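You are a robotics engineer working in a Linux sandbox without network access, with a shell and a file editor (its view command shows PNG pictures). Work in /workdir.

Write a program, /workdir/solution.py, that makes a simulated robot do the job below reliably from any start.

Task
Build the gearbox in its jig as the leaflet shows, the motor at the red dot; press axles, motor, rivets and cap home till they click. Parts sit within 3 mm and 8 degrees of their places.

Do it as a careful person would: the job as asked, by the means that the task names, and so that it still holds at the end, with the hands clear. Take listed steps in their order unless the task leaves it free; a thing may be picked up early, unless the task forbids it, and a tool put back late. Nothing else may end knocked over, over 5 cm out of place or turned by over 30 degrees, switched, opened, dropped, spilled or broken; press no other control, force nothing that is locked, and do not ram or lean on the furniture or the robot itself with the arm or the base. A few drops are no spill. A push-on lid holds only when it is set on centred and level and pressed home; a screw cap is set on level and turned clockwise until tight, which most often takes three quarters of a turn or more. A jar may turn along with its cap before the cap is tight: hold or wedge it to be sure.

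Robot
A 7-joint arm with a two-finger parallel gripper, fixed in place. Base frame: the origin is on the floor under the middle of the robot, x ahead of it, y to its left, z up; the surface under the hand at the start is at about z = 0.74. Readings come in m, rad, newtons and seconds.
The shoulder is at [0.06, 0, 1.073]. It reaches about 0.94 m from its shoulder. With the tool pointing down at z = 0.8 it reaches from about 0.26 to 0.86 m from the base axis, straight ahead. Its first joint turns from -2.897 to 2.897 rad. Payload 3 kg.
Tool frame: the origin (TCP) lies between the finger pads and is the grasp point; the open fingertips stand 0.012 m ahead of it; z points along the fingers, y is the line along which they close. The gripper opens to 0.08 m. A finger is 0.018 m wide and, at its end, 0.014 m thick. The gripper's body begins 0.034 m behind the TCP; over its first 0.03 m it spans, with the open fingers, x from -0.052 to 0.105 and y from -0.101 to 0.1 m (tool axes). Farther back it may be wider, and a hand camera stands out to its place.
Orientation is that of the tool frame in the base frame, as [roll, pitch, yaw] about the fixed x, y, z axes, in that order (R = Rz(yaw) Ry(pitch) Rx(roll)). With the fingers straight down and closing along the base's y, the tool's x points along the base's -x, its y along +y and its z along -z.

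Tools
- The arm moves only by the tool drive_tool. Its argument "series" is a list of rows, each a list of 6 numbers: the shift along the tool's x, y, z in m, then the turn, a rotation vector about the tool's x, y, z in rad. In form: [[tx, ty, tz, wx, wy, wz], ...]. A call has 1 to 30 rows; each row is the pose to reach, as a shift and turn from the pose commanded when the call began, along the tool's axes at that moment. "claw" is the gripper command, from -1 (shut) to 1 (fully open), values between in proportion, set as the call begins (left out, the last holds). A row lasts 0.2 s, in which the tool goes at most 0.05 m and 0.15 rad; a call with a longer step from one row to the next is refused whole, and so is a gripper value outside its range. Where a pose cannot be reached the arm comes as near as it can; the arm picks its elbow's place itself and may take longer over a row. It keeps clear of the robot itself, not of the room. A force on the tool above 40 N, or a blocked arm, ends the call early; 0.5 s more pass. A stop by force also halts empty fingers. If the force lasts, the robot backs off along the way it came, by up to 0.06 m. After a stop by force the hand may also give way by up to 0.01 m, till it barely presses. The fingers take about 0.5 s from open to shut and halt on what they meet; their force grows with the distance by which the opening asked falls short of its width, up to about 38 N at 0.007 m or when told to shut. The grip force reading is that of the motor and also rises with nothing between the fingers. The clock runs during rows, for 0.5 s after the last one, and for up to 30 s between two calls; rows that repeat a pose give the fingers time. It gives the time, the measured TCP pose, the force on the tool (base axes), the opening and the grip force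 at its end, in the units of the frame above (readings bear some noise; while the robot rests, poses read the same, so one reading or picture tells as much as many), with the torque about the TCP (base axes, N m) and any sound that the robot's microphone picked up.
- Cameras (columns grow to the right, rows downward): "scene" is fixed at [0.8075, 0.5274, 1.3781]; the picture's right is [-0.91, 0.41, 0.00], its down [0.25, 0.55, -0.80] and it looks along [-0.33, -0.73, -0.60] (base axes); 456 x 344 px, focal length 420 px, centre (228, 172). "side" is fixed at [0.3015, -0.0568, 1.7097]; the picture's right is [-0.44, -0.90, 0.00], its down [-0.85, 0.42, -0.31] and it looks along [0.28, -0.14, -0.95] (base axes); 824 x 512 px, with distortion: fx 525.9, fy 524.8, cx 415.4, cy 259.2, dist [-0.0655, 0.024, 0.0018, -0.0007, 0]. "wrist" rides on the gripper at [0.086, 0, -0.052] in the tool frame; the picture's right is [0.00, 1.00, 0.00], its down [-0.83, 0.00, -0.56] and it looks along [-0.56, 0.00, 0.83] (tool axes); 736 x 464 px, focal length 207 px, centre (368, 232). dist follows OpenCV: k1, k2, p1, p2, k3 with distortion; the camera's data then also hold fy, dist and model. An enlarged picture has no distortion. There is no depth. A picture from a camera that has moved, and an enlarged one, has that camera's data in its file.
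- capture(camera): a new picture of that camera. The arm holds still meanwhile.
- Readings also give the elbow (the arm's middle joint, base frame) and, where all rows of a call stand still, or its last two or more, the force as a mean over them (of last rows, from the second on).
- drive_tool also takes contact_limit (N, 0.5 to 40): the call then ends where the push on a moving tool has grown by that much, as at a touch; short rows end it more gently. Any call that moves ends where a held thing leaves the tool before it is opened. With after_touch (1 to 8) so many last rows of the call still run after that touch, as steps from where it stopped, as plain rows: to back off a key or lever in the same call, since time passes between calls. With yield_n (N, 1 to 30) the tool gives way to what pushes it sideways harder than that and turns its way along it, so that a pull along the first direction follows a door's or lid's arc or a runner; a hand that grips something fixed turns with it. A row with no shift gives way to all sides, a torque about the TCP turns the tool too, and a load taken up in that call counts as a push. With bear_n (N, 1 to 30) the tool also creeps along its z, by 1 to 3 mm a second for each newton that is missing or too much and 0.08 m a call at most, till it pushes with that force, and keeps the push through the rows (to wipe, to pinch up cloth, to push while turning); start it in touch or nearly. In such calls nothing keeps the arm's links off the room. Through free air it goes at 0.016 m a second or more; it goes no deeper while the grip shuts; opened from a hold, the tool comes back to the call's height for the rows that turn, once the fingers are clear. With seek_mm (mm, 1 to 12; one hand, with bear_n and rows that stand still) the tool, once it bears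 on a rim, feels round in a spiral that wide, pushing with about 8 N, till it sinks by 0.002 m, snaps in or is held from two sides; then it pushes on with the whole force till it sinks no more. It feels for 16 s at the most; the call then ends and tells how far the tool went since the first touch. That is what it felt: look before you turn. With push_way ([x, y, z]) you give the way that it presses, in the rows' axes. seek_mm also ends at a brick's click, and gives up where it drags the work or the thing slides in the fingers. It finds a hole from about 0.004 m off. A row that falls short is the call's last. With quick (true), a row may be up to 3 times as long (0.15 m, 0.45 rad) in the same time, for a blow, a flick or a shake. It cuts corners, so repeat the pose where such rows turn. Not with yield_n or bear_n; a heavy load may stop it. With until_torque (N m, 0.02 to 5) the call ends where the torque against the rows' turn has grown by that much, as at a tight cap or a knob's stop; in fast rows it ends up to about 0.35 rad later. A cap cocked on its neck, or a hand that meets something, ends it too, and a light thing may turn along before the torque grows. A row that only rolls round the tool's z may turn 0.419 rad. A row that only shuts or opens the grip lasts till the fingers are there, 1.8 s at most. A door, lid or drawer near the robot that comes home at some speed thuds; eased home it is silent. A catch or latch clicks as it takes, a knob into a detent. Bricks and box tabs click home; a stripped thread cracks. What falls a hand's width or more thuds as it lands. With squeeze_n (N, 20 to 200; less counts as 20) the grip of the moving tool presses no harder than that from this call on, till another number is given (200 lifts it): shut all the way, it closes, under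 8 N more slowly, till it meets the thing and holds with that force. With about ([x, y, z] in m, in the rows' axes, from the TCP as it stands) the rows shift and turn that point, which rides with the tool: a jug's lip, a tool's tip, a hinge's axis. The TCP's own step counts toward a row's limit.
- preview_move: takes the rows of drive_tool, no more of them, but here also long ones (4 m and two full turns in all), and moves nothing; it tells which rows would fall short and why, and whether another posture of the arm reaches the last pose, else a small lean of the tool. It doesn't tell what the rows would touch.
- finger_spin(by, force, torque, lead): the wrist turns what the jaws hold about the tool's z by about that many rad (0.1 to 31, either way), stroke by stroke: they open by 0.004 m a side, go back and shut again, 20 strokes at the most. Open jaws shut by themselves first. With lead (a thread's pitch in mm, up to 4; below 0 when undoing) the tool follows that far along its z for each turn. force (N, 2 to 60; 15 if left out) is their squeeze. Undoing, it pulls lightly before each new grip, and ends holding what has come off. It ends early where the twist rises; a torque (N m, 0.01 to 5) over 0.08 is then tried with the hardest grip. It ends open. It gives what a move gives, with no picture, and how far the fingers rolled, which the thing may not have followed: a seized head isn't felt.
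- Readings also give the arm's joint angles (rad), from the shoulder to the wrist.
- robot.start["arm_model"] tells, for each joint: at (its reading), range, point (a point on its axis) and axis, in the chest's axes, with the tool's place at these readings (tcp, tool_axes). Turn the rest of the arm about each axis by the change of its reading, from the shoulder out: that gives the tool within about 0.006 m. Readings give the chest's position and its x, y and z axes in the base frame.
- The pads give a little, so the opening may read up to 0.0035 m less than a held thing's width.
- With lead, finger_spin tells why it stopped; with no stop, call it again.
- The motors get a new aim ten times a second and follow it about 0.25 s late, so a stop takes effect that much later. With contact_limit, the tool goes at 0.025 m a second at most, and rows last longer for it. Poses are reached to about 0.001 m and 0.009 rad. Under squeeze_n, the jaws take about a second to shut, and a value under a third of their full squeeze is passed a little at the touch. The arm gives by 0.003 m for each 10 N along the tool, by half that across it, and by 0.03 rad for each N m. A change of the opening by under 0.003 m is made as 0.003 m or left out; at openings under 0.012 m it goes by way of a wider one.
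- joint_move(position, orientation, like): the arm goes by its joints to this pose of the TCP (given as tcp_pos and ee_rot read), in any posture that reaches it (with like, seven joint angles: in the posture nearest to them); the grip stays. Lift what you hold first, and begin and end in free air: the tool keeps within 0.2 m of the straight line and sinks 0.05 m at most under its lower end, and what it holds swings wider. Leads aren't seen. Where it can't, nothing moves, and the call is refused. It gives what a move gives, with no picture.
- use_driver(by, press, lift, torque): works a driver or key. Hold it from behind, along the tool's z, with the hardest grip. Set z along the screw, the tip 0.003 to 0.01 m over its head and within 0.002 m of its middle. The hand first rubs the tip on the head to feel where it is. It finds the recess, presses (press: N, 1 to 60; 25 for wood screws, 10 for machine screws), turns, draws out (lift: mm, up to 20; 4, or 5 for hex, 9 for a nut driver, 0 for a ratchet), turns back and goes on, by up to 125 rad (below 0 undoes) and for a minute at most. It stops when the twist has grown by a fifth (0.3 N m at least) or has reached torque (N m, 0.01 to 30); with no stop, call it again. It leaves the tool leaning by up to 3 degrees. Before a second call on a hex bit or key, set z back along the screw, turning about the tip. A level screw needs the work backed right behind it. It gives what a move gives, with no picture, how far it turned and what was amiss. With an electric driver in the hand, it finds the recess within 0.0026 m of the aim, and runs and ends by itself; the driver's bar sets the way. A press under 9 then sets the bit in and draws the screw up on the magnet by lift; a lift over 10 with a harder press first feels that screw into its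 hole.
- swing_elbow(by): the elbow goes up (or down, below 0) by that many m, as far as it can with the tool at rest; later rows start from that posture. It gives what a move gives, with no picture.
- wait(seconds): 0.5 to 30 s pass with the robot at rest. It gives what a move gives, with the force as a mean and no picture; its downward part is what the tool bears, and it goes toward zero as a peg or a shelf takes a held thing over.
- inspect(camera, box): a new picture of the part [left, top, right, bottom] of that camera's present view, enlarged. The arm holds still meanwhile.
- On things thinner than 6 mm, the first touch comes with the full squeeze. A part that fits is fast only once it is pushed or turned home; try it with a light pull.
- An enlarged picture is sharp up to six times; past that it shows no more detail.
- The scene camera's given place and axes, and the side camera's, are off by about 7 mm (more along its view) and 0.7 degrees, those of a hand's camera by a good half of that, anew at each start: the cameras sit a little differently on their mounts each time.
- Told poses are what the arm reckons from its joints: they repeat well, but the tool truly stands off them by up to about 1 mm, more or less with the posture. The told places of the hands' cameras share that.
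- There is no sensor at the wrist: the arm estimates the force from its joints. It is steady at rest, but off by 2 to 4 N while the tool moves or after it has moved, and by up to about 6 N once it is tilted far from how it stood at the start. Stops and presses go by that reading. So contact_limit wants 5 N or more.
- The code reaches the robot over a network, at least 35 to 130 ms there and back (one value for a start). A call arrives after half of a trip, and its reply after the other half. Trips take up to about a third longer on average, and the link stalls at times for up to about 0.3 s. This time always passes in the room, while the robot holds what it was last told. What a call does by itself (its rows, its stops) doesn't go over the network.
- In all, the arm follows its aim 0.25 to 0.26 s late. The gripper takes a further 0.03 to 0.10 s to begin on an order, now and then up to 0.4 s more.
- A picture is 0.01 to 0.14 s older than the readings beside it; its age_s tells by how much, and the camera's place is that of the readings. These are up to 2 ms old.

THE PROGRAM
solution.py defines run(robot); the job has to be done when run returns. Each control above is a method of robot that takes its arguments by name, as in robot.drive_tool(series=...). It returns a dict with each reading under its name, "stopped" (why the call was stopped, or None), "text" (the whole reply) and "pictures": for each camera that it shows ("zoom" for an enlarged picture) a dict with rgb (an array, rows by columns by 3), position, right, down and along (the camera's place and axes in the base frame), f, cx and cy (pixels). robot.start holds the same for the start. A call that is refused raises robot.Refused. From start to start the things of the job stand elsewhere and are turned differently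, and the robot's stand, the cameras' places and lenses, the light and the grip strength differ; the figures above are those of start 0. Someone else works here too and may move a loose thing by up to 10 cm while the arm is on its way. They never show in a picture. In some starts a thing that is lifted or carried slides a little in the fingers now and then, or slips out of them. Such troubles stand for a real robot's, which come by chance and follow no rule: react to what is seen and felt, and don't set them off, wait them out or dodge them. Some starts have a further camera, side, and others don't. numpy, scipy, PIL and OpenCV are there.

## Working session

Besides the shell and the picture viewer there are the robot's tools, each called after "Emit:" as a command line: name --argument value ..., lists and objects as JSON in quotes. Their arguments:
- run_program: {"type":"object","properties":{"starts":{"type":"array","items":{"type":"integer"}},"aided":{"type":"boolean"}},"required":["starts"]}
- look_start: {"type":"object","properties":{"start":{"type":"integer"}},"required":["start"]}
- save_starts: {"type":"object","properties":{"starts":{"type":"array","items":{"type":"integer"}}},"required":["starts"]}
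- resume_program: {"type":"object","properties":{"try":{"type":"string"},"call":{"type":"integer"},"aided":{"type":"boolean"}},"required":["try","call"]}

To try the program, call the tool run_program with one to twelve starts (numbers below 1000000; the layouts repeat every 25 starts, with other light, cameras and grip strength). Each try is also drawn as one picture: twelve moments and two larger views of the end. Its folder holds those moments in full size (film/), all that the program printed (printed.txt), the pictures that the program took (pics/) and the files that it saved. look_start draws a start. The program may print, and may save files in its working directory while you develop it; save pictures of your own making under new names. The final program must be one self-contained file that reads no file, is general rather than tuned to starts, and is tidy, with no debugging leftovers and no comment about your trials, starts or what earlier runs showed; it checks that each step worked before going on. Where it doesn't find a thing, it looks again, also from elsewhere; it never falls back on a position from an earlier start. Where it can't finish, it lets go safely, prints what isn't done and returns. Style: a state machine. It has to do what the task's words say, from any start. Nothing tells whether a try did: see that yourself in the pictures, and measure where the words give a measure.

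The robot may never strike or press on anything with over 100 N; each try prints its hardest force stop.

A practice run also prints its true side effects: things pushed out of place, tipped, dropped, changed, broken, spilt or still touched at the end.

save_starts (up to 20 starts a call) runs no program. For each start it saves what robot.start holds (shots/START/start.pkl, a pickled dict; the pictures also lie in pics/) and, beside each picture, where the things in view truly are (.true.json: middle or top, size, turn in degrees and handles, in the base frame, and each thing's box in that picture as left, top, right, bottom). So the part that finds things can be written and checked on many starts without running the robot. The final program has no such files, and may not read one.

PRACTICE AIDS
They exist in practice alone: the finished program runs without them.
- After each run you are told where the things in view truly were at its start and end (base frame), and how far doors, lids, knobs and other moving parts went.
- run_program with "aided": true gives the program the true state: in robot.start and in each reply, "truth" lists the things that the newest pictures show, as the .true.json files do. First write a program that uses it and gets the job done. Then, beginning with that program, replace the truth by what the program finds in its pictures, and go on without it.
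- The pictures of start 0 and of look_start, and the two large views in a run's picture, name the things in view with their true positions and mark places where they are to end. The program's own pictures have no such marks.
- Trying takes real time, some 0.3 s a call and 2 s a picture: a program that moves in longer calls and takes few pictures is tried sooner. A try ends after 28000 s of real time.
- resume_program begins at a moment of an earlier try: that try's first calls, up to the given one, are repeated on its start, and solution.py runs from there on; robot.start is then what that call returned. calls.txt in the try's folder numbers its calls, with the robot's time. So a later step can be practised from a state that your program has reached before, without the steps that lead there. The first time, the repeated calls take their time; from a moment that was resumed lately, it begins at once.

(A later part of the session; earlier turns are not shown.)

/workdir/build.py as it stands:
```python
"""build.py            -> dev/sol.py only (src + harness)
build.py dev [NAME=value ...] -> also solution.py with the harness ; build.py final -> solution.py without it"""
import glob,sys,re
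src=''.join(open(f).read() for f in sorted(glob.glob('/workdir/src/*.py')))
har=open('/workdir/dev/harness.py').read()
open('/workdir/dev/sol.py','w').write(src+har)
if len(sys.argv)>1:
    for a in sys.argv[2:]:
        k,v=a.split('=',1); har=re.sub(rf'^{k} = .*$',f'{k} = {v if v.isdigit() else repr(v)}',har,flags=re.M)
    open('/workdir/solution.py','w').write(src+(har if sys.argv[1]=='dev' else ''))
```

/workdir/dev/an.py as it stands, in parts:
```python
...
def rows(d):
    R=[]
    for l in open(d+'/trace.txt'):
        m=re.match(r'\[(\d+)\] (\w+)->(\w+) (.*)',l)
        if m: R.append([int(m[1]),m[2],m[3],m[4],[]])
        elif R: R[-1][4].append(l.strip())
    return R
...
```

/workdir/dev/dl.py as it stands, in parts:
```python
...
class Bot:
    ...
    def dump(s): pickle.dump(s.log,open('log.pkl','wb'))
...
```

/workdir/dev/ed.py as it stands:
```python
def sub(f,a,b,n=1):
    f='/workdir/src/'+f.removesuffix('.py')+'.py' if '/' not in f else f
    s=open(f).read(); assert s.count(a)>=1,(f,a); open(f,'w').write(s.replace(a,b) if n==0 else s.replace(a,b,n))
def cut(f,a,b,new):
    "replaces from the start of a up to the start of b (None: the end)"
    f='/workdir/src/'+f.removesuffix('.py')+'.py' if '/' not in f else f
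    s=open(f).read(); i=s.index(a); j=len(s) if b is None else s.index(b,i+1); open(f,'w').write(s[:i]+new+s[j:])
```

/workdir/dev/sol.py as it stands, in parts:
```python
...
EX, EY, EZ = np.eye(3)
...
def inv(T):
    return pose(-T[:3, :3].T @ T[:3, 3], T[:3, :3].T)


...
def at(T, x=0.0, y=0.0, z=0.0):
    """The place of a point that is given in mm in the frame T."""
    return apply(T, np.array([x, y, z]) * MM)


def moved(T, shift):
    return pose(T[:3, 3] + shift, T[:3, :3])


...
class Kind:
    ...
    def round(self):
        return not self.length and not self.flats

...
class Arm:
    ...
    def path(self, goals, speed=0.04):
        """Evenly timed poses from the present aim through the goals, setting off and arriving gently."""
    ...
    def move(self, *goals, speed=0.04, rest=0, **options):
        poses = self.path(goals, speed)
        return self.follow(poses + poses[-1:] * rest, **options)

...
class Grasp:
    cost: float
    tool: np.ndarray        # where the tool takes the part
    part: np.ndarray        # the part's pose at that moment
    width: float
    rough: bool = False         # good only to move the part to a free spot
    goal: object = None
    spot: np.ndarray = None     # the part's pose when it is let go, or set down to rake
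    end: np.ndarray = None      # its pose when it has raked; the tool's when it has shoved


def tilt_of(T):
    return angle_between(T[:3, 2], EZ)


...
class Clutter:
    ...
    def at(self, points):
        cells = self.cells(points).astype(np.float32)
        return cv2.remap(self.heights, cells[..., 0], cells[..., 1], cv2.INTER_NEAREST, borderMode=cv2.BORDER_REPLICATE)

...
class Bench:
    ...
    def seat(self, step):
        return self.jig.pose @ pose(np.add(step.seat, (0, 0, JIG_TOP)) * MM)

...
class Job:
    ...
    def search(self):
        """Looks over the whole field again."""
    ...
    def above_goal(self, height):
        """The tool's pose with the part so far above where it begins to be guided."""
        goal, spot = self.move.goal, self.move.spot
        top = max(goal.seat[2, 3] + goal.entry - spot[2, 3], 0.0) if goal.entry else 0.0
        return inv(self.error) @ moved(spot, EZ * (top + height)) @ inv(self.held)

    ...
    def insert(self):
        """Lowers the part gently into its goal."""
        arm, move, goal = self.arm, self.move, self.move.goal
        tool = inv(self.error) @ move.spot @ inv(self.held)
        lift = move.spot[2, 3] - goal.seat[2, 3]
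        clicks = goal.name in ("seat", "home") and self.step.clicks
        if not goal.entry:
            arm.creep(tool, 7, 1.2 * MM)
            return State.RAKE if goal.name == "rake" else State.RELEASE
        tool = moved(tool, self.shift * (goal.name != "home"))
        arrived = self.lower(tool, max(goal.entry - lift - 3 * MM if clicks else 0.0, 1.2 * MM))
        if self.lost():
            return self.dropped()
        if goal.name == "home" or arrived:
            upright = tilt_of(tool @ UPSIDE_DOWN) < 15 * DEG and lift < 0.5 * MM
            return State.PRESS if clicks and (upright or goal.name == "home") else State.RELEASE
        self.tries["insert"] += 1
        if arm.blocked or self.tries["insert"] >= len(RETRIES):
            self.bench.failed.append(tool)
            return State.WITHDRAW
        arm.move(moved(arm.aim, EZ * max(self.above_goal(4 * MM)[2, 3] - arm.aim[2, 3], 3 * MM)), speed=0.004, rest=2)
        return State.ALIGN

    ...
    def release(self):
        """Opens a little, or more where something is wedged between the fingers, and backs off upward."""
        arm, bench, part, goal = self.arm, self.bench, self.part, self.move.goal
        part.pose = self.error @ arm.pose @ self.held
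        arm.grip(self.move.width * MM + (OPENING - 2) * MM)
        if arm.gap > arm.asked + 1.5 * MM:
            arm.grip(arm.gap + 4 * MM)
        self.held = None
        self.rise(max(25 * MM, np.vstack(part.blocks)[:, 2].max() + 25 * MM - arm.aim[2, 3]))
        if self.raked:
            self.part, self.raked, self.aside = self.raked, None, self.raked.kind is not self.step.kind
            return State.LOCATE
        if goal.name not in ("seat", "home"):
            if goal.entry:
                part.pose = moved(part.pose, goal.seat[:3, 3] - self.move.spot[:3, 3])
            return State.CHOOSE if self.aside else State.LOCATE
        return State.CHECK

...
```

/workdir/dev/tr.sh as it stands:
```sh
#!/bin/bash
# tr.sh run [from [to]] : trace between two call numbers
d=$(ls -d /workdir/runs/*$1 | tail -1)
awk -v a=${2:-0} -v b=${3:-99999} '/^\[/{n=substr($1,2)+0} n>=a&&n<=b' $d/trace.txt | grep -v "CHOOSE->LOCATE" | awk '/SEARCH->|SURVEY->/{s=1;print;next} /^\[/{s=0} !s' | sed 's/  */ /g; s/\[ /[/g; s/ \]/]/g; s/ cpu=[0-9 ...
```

```bash
cd /workdir && cat src/d_view.py | cut -c1-170
```

```text
# ---------------------------------------------------------------- pictures and model fitting

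# The usual ln(red / green), ln(blue / green) and brightness of each colour, then how widely each varies.
COLOURS = (
    ("mat", -0.83, -0.10, 65, 0.22, 0.13, 0.55),
    ("mat", -0.42, -0.10, 75, 0.13, 0.08, 0.40),
    ("beige", 0.11, -0.26, 130, 0.07, 0.08, 0.42),
    ("beige", 0.15, -0.32, 55, 0.08, 0.09, 0.35),
    ("pale", 0.02, -0.08, 160, 0.07, 0.07, 0.40),
    ("dark", 0.0, -0.03, 38, 0.15, 0.11, 0.42),
    ("sky", -0.27, 0.11, 144, 0.08, 0.07, 0.35),
    ("orange", 0.73, -1.15, 170, 0.17, 0.35, 0.50),
    ("red", 1.15, -0.10, 150, 0.35, 0.17, 0.50),
    ("yellow", 0.18, -1.35, 165, 0.09, 0.35, 0.45),
    ("brass", 0.25, -0.75, 140, 0.08, 0.20, 0.50),
    ("blue", -0.55, 0.59, 130, 0.20, 0.18, 0.50),
    ("green", -0.88, -0.68, 95, 0.25, 0.16, 0.45))
BOARD_RGB = (160, 144, 113)
TABLE = 0.74


def chroma(rgb):
    """Logarithms of red and of blue over green, and the brightness."""
    logs = np.log(rgb.astype(np.float32) + 4)
    return logs[..., 0] - logs[..., 1], logs[..., 2] - logs[..., 1], rgb.max(-1)


def fill_hull(image, pixels, value=1):
    outline = cv2.convexHull(np.round(np.clip(pixels, -1e4, 1e4) * 16).astype(np.int32))
    cv2.fillConvexPoly(image, outline, value, shift=4)


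def disc(radius):
    return cv2.getStructuringElement(cv2.MORPH_ELLIPSE, (2 * round(radius) + 1,) * 2)


class View:
    """One picture with the camera that took it."""

    def __init__(self, picture):
        self.rgb = picture["rgb"]
        self.size = self.rgb.shape[1::-1]
        self.f = picture["f"]
        self.centre = np.array([picture["cx"], picture["cy"]]) - 0.5
        axes = np.column_stack([picture["right"], picture["down"], picture["along"]])
        self.told = pose(picture["position"], Rotation.from_matrix(axes).as_matrix())
        self.pose = self.told
        self.hand = []
        self.gains = np.ones(3, np.float32)
        self.weight = np.float32(1)     # how much each pixel counts in the search for parts

    @cached_property
    def light(self):
        return cv2.GaussianBlur((self.rgb.astype(np.float32) / 255) ** 2.2, (0, 0), 0.7)

    @cached_property
    def labels(self):
        red, blue, bright = chroma(cv2.GaussianBlur(self.rgb.astype(np.float32), (0, 0), 0.9) * self.gains)
        level = np.log(bright + 1)
        return np.argmin([((red - r) / dr) ** 2 + ((blue - b) / db) ** 2 + ((level - math.log(v)) / dv) ** 2
                          + 2 * math.log(dr * db * dv) for _, r, b, v, dr, db, dv in COLOURS], 0).astype(np.uint8)

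    @cached_property
    def thin(self):
        """Where something as thin as an axle shows: as a pale streak, and in whatever colour it mirrors."""
        width = self.f * 3 * MM * -self.pose[2, 2] / (self.eye[2] - TABLE)
        level = np.uint8(70 * np.log(cv2.GaussianBlur(self.rgb.astype(np.float32), (0, 0), width / 12) / 8 + 1))
        contrast = cv2.absdiff(level, cv2.medianBlur(level, 2 * round(2 * width) + 1)).max(2)
        contrast = np.float32(cv2.morphologyEx(contrast, cv2.MORPH_CLOSE, disc(width / 4)))
        streak = cv2.morphologyEx(self.mask("pale"), cv2.MORPH_TOPHAT, np.ones((round(2 * width),) * 2))
        return streak, np.clip(contrast / 10 - 0.6, 0, 1)

    def mask(self, *colours):
        return np.array([row[0] in colours for row in COLOURS], np.float32)[self.labels]

    def covered(self, blocks, grow=1, counted=itertools.repeat(True)):
        """Which pixels some convex blocks cover; one that is not counted hides those before it in the list."""
        image = np.zeros(self.size[::-1], np.uint8)
        for block, value in zip(blocks, counted):
            if ((block - self.eye) @ self.pose[:3, 2]).min() > 5 * MM:
                fill_hull(image, self.project(block), int(value))
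        return cv2.dilate(image, disc(grow)) > 0

    def outlined(self, things, margin):
        """Which pixels lie within a margin (m) of the edges of some things."""
        image = np.zeros(self.size[::-1], np.uint8)
        for thing in things:
            covers = [other.solid for other in things if other.kind.length and other is not thing]
            points, pixels, _ = seen_edges(self, *thing.solid, covers, hand=False)
            for pixel, far in zip(pixels.round().astype(int), np.linalg.norm(apply(thing.pose, points) - self.eye, axis=1)):
                cv2.circle(image, pixel, round(self.f * margin / far + 0.5), 1, -1)
        return image > 0

    @property
    def eye(self):
        return self.pose[:3, 3]

    def pixels(self, in_camera):
        return self.f * in_camera[..., :2] / np.maximum(in_camera[..., 2:], 1e-4) + self.centre

    def project(self, points):
        return self.pixels(apply(inv(self.pose), points))

    def rays(self, pixels):
        flat = (np.asarray(pixels, float) - self.centre) / self.f
        return np.concatenate([flat, np.ones_like(flat[..., :1])], -1) @ self.pose[:3, :3].T

    def on_level(self, pixels, z):
        rays = self.rays(pixels)
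        return self.eye + rays * ((z - self.eye[2]) / np.minimum(rays[..., 2:], -1e-3))

    def holds(self, pixels, margin=2):
        return ((pixels > margin) & (pixels < np.array(self.size) - 1 - margin)).all(-1)

    def unchanged(self, earlier, z):
        """Which pixels look as they did in an earlier view from the same place."""
        pixels = np.dstack(np.meshgrid(*map(np.arange, self.size)))
        then = sample(earlier.light, earlier.project(self.on_level(pixels, z)))
        then *= np.median(self.light[::4, ::4] / (then[::4, ::4] + 1e-4), axis=(0, 1))
        least, most = cv2.erode(then, disc(2)) / 1.25 - 0.004, cv2.dilate(then, disc(2)) * 1.25 + 0.004
        return cv2.dilate(cv2.erode(np.uint8(((self.light > least) & (self.light < most)).all(-1)), disc(5)), disc(4)) > 0


def sample(image, pixels):
    pixels = np.ascontiguousarray(pixels, np.float32)
    return cv2.remap(image, pixels[..., 0], pixels[..., 1], cv2.INTER_LINEAR, borderMode=cv2.BORDER_REPLICATE)


def seen_edges(view, shape, T, others=(), camera=None, hand=True):
    """The edge points of a shape at T that a view shows, with their pixels and their normals there."""
    camera = view.pose if camera is None else camera
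    eye = apply(inv(T), camera[:3, 3])
    points, tangents = shape.edges(eye)
    to_camera = inv(camera) @ T
    pixels = view.pixels(apply(to_camera, points))
    keep = view.holds(pixels, 4) & ~shape.hides(points, eye)
    for other, place in itertools.chain(view.hand if hand else (), others):
        relative = inv(place) @ T
        keep[keep] = ~other.hides(apply(relative, points[keep]), apply(relative, eye), 0.2 * MM)
    points, pixels = points[keep], pixels[keep]
    along = view.pixels(apply(to_camera, points + 1e-4 * tangents[keep])) - pixels
    length = np.linalg.norm(along, axis=1)
    keep = length > 0.25 * 1e-4 * view.f / np.linalg.norm(eye - points, axis=1)
    return points[keep], pixels[keep], (along / length[:, None])[keep][:, ::-1] * (1, -1)


def edge_peaks(view, pixels, normals, reach, count=4):
    """The strongest edges along each normal: their offsets in pixels, and their strengths from 0 to 1."""
    step = max(0.5, reach / 24)
    offsets = np.arange(-math.ceil(reach / step) - 2, math.ceil(reach / step) + 3) * step
    line = pixels[:, None] + offsets[None, :, None] * normals[:, None]
    across = (normals[:, ::-1] * (1, -1))[:, None]
    colour = sum(sample(view.light, line + side * across) for side in (-2, -1, 0, 1, 2)) / 5
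    colour = cv2.GaussianBlur(colour, (5, 1), 0.9)
    change = np.linalg.norm(colour[:, 2:] - colour[:, :-2], axis=2) / min(step, 1.0)
    level = colour[:, 1:-1].mean(2) + 1e-4
    relative = change / (2.2 * (level + 0.08 * level ** 0.55))
    left, middle, right = change[:, :-2], change[:, 1:-1], change[:, 2:]
    height = np.where((middle >= left) & (middle > right), relative[:, 1:-1], 0)
    best = np.argsort(-height, axis=1)[:, :count]
    left, middle, right, height = (np.take_along_axis(a, best, 1) for a in (left, middle, right, height))
    shift = 0.5 * (left - right) / np.minimum(left - 2 * middle + right, -1e-6)
    floor = 0.035 + 1.5 * np.percentile(relative, 25)
    strength = height ** 3 / (height ** 3 + floor ** 3) * (0.7 + 0.3 * height / (height.max(1, keepdims=True) + 1e-6))
    return offsets[best + 2] + np.clip(shift, -1, 1) * step, strength


def fit_edges(scene, start, spread, widths):
    """Fits parameters so that model edges meet picture edges.

    scene(x) lists (view, shape, pose, others, camera pose); start and spread are the prior; widths are
    the search widths in mm, round by round. Returns the parameters and the share of edges that were met.
    """
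    x = np.array(start, float)
    spread = np.asarray(spread, float)
    met = 0.0
    for width in widths:
        items = scene(x)
        probes = [scene(x + 1e-5 * e) for e in np.eye(len(x))]
        groups = []
        for k, (view, shape, T, others, camera) in enumerate(items):
            points, pixels, normals = seen_edges(view, shape, T, others, camera)
            if len(points) < 4:
                continue
            scale = view.f * MM / np.median(apply(inv(camera) @ T, points)[:, 2])
            sigma = max(width * scale, 1.0)
            slopes = [((view.pixels(apply(inv(p[k][4]) @ p[k][2], points)) - pixels) * normals).sum(1) / 1e-5
                      for p in probes]
            groups.append((np.column_stack(slopes), *edge_peaks(view, pixels, normals, 2.5 * sigma),
                           np.full(len(points), sigma)))
        if not groups:
            return x, 0.0
        J, peaks, strength, sigma = (np.concatenate(g) for g in zip(*groups))
        step = np.zeros(len(x))
        for _ in range(4):
            miss = peaks - (J @ step)[:, None]
            likely = strength * np.exp(-0.5 * (miss / sigma[:, None]) ** 2)
            weights = likely / (likely.sum(1, keepdims=True) + 0.25)
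            total = weights.sum(1) / sigma ** 2
            A = J.T @ (J * total[:, None]) + np.diag(spread ** -2.0)
            b = J.T @ ((weights * peaks).sum(1) / sigma ** 2) + (start - x) / spread ** 2
            step = np.linalg.solve(A, b)
        x = x + step
        met = float(likely.max(1).mean())
    return x, met


def fit_pose(views, kind, T, spread, widths, others=(), axes=np.eye(3)):
    """Fits a thing's pose; spread is the prior in mm and degrees, along and about the axes.

    How large a thing looks tells its distance only to a hundredth, so a lone camera may move along its view.
    A gear's teeth are fitted too, but how they stand is no part of its pose.
    """
    centre = at(T, z=kind.height / 2)
    spread = np.r_[np.array(spread[:3]) * MM, np.array(spread[3:]) * DEG,
                   0.01 if len(views) == 1 else 1e-6, 5 * DEG if kind.toothed else 1e-6]

    def placed(x):
        return pose(centre + axes @ x[:3], rot(axes @ x[3:6])) @ moved(T, -centre)

    def scene(x):
        return [(v, kind.toothed or kind.shape, placed(x) @ flat_pose(0, 0, 0, x[7]), others,
                 moved(v.pose, x[6] * (centre - v.eye))) for v in views]

    x, met = max((fit_edges(scene, np.r_[np.zeros(7), phase * DEG], spread, widths)
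                  for phase in np.arange(0, max(kind.pitch, 1), 3.34)), key=second)
    return placed(x), met
```

```bash
cd /workdir && python - <<'EOF'
import glob,re,sys
from collections import Counter
sys.path.insert(0,'dev')
from an import rows
P,D=Counter(),Counter(); per=[]
for d in sorted(glob.glob('runs/0[2-4]*')):
    try: R=rows(d)
    except Exception: continue
    k=0
    for n,a,b,s,sub in R:
        name=s.split(' b=')[0]
        if a=='PICK' and b=='CARRY': P[name]+=1
        if a in('CARRY','INSERT') and b=='SEARCH' : D[name]+=1; k+=1; 
        if a in('CARRY','INSERT') and b=='SEARCH' and name in('axle','case','plate'): print(d[5:],n,name,end='; ')
    if len(R)>100: per.append(k)
print(); print({k:f'{D[k]}/{P[k]}' for k in P}); print(Counter(per))
EOF
cd dev;  W=230 ./tr.sh 050_start504 147 290 | grep -v "register\|ALIGN" | cut -c1-200 | head -70
```

```text
020_start1 138 axle; 021_start9 36 case; 023_start15 36 case; 023_start15 89 axle; 033_start22 103 axle; 034_start1 128 axle; 034_start1 161 axle; 034_start24 36 case; 036_start24 80 axle; 037_start204 62 axle; 037_start204 133 axle; 037_start209 118 axle; 043_start309 92 axle; 043_start319 492 plate; 047_start403 383 plate; 047_start424 33 case; 047_start424 64 case; 
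{'red sleeve': '5/87', 'case': '5/92', 'axle': '10/317', 'white gear': '4/314', 'output gear': '4/74', 'motor': '9/167', 'yellow sleeve': '1/70', 'blue sleeve': '1/69', 'plate': '2/94', 'rivet': '22/545', 'roller': '1/63', 'cap': '0/66'}
Counter({0: 40, 1: 18, 2: 11, 3: 3, 4: 2, 5: 1})
[147] CARRY->SEARCH axle b=[-62.81 -61.16 44.75] t0 t=255
 INJECT at 2/14
[152] SEARCH->CHOOSE axle b=[-62.81 -61.16 44.75] t0 plate[124 -204 11]; output gear[103 25 22].94; white gear[-75 55 18].79; white gear[-25 56 18].78; white gear[-126 56 18].78; roller[69 88 8].60; c
[170] LOCATE->PLAN axle b=[-35.04 -74.46 7.63] t90 t=298
 identify axle score=0.78 d=[-0.95 -0.53 -0.34] tilt=90
[174] PLAN->PICK axle b=[-35.04 -74.46 7.63] t90 goal=holder cost=8.5 w=3.0 rough=False tilt 34->56 lift=33.0 mid=[-2.95 0. 19.21] t=298
[174] PICK->CARRY axle b=[-35.04 -74.46 7.63] t90 gap=1.6 t=314
 fit axle met=0.88 d=[0.33 0.11 0.33] r=[-0. 0.01 0.22]
 #180 [] p=[615.6 352.7 761.1] F=[-1. 1. 7.] 
 hand 0.96 0.96 0.91 0.93 d=[0.42 -0.06 -0.16] r=[0.1 -0.06 0.14] met=0.96
 #188 [] p=[594.9 419.3 785.1] F=[-2. -3. 19.] 
[188] INSERT->RELEASE axle b=[-89.97 -58.01 32.87] t180 t=325
 #189 ['contact_limit=7'] row 7: the force on the tool p=[593.6 417.6 775.7] F=[-1. -1. 4.] 
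[189] RELEASE->LOCATE axle b=[-89.92 -58.07 -9.78] t180 t=328
[191] LOCATE->SEARCH axle b=[-89.92 -58.07 -9.78] t180 t=335
 identify axle score=0.07 d=[-6.82 7.79 14.73] tilt=74
[195] SEARCH->CHOOSE axle b=[-89.92 -58.07 -9.78] t180 plate[124 -204 11]; output gear[103 25 22].94; white gear[-75 55 18].79; white gear[-25 56 18].78; white gear[-126 56 18].78; roller[69 88 8].60;
[213] LOCATE->CHOOSE axle b=[-109.04 43.34 10.66] t60 t=376
 identify axle score=0.41 d=[-12.96 5.24 -5.47] tilt=41
[217] LOCATE->CHOOSE axle b=[69.17 -243.17 23.41] t30 t=385
 identify axle score=0.53 d=[10.45 2.06 -17.77] tilt=55
[221] LOCATE->PLAN axle b=[-304.87 50.73 42.48] t90 t=394
 identify axle score=0.63 d=[3.49 -2.08 -0.65] tilt=90
[225] PLAN->PICK axle b=[-304.87 50.73 42.48] t90 goal=lying cost=9.8 w=3.0 rough=False tilt 4->4 lift=2.0 mid=[10.81 0. 13.49] t=394
[225] PICK->LOCATE axle b=[-304.87 50.73 42.48] t90 gap=10.1 t=414
 fit axle met=0.56 d=[-0.31 0.16 -0.16] r=[0.08 0.13 -0.75]
[238] LOCATE->PLAN axle b=[-304.29 50.37 41.62] t90 t=418
 identify axle score=0.60 d=[0.15 -0.67 -0.87] tilt=90
[242] PLAN->PICK axle b=[-304.29 50.37 41.62] t90 goal=lying cost=10.8 w=3.0 rough=False tilt 0->0 lift=2.0 mid=[-3. 0. 13.1] t=418
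[242] PICK->LOCATE axle b=[-304.29 50.37 41.62] t90 gap=10.1 t=436
 fit axle met=0.74 d=[-0.12 0.05 -0.1] r=[0.05 0.07 0.75]
 #249 [] p=[522.5 636.5 794.5] F=[0. 3. 6.] 
[254] LOCATE->PLAN axle b=[-304.22 53.44 40.2] t90 t=440
 identify axle score=0.68 d=[2.22 2.13 -1.41] tilt=90
[258] PLAN->CHOOSE axle b=[-304.22 53.44 40.2] t90 t=440
[258] LOCATE->PLAN axle b=[-308.59 50.54 42.7] t90 t=459
 identify axle score=0.66 d=[-5.14 1.04 2.5] tilt=90
[262] PLAN->PICK axle b=[-308.59 50.54 42.7] t90 goal=lying cost=9.7 w=3.0 rough=False tilt 0->0 lift=2.0 mid=[0. -0. 12.1] t=459
[262] PICK->LOCATE axle b=[-308.59 50.54 42.7] t90 gap=10.1 t=475
 fit axle met=0.55 d=[1.58 -0.93 0.42] r=[-0.02 -0.03 0.42]
 #272 ['claw=-0.7749999999999999'] row 1: the force on the tool p=[524.5 637.6 794.5] F=[-2. 0. 1.] 
[273] LOCATE->SEARCH axle b=[-308.59 50.54 42.7] t90 t=475
[273] SEARCH->EMPTY axle b=[-308.59 50.54 42.7] t90 plate[124 -204 11]; output gear[103 25 22].94; white gear[-75 55 18].79; white gear[-25 56 18].78; white gear[-126 56 18].78; roller[69 88 8].60; ca
[273] EMPTY->PICK case b=[-275.26 -100.3 25.09] t0 seat[0. 0. 0.] t=475
[273] PICK->CARRY case b=[-275.26 -100.3 25.09] t0 seat[0. 0. 0.] gap=53.4 t=494
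 fit case met=0.81 d=[-0.26 0.23 -0.02] r=[-0.11 0.09 -0.07]
[281] CARRY->SEARCH case b=[-266.51 -228. 96.12] t91 t=503
 INJECT at 15/25
[286] SEARCH->CHOOSE case b=[-266.51 -228. 96.12] t91 plate[124 -204 11]; output gear[103 25 22].94; white gear[-75 55 18].79; white gear[-25 56 18].78; white gear[-126 56 18].78; roller[69 88 8].60; 
```

```bash
cd /workdir/dev && python - <<'EOF'
import sys; sys.path.insert(0,'/workdir/dev')
from ed import *
sub('f_plan','''    end: np.ndarray = None      # its pose when it has raked; the tool's when it has shoved
''','''    end: np.ndarray = None      # its pose when it has raked; the tool's when it has shoved

    def lift(self, kind):
        """How far above the goal's seat the part is let go, whichever end of it is up."""
        return at(self.spot, z=kind.height / 2)[2] - at(self.goal.seat, z=kind.height / 2)[2]
''')
sub('j_job','''        goal, spot = self.move.goal, self.move.spot
        top = max(goal.seat[2, 3] + goal.entry - spot[2, 3], 0.0) if goal.entry else 0.0
        return inv(self.error) @ moved(spot, EZ * (top + height)) @ inv(self.held)''','''        move = self.move
        top = max(move.goal.entry - move.lift(self.part.kind), 0.0) if move.goal.entry else 0.0
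        return inv(self.error) @ moved(move.spot, EZ * (top + height)) @ inv(self.held)''')
sub('j_job','''        lift = move.spot[2, 3] - goal.seat[2, 3]
''','''        lift = move.lift(self.part.kind)
''')
sub('j_job','''part.pose = moved(part.pose, goal.seat[:3, 3] - self.move.spot[:3, 3])''','''part.pose = moved(part.pose, -EZ * self.move.lift(part.kind))''')
EOF
cd .. && python build.py && cd dev && cat t29.py; cat > t108.py <<'EOF'
"lists every LOCATE of an axle that is not in a cup or seat"
from rp import *
from an import rows
import re
out=[]
for d in sorted(glob.glob('/workdir/runs/0[2-5]*')):
    try: R=rows(d)
    except Exception: continue
    for i,(n,a,b,s,sub) in enumerate(R):
        if a in('LOCATE','VERIFY') and s.startswith('axle') and 'seat[' not in s and any('identify' in l for l in sub):
            p=[float(x) for x in re.search(r'b=\[(.*?)\]',s)[1].split()]
            if abs(p[1]+58)<3 and min(abs(p[0]+126-36*k) for k in range(4))<3 and 18<p[2]<27: continue
            if not os.path.exists(f'{d}/snaps/{n:04d}_{a}.pkl') or not glob.glob(d+'/pics/*'): continue
            out.append((d.split('/')[-1],n,a,float(re.search(r'score=(\S+)',' '.join(sub))[1]),np.round(p).astype(int).tolist()))
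pickle.dump(out,open('/tmp/axl.pkl','wb')); print(len(out)); 
from collections import Counter; print(Counter(o[0] for o in out))
EOF
python t108.py
```

```text
from dims import *
def locates(pattern,kinds):
    for d in sorted(glob.glob('/workdir/runs/'+pattern)):
        run=os.path.basename(d)
        for l in open(d+'/trace.txt'):
            m=re.match(r'\[(\d+)\] LOCATE->\w+ (.*?) b=',l)
            if m and any(k in m[2] for k in kinds):
                job,st,robot=at_call(run,int(m[1]),'LOCATE'); ks=pics_after(robot,robot.n,2)
                if len(ks)==2: yield run,int(m[1]),job,[view_at(job,robot,k) for k in ks]
if __name__=='__main__':
    ims=[]
    for run,n,job,vs in locates(sys.argv[1],sys.argv[2:]):
        p=job.part; t=time.time(); sol._quiet[0]+=1; sc,T=ib(p.kind,p.middle,vs,job.bench.things(p),job.bench.floor,p.pose); sol._quiet[0]-=1
        print(run,n,f'{sc:.2f} tilt {tilt_of(T)/DEG:.0f} yz {T[2,1]:.2f} low {(apply(T,p.kind.shape.corners)[:,2].min()-job.bench.floor)/MM:.1f} {time.time()-t:.1f}s')
        v=vs[0]; im=draw(v,p.kind,T,sc,[],''); c=v.project(at(T,z=p.kind.height/2)); r=int(v.f*1.25*p.kind.radius/distance(v.eye,p.middle))
        im=cv2.resize(cv2.getRectSubPix(im,(2*r,2*r),tuple(map(float,c))),(320,320)); cv2.putText(im,f'{run[9:]}:{n} {sc:.2f}',(5,20),0,0.6,(0,255,255),2); ims.append(im)
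    tile(ims,5)
246
Counter({'050_start504': 36, '032_start19': 28, '037_start209': 23, '023_start15': 21, '023_start16': 21, '050_start500': 21, '021_start3': 20, '021_start6': 20, '021_start4': 18, '034_start1': 18, '020_start1': 4, '021_start8': 3, '037_start204': 3, '043_start309': 3, '036_start24': 2, '040_start209': 2, '050_start512': 2, '033_start22': 1})
```

```bash
cd /workdir && ls && wc -l src/*
```

```text
build.py
dev
m.png
m1.png
m2.png
mont.py
pics
runs
shots
solution.py
src
start0
summ.py
   106 src/a_head.py
   147 src/b_shape.py
   177 src/c_models.py
   227 src/d_view.py
   226 src/e_arm.py
   294 src/f_plan.py
   104 src/g_eyes.py
   332 src/h_find.py
   387 src/i_bench.py
   727 src/j_job.py
  2727 total
```

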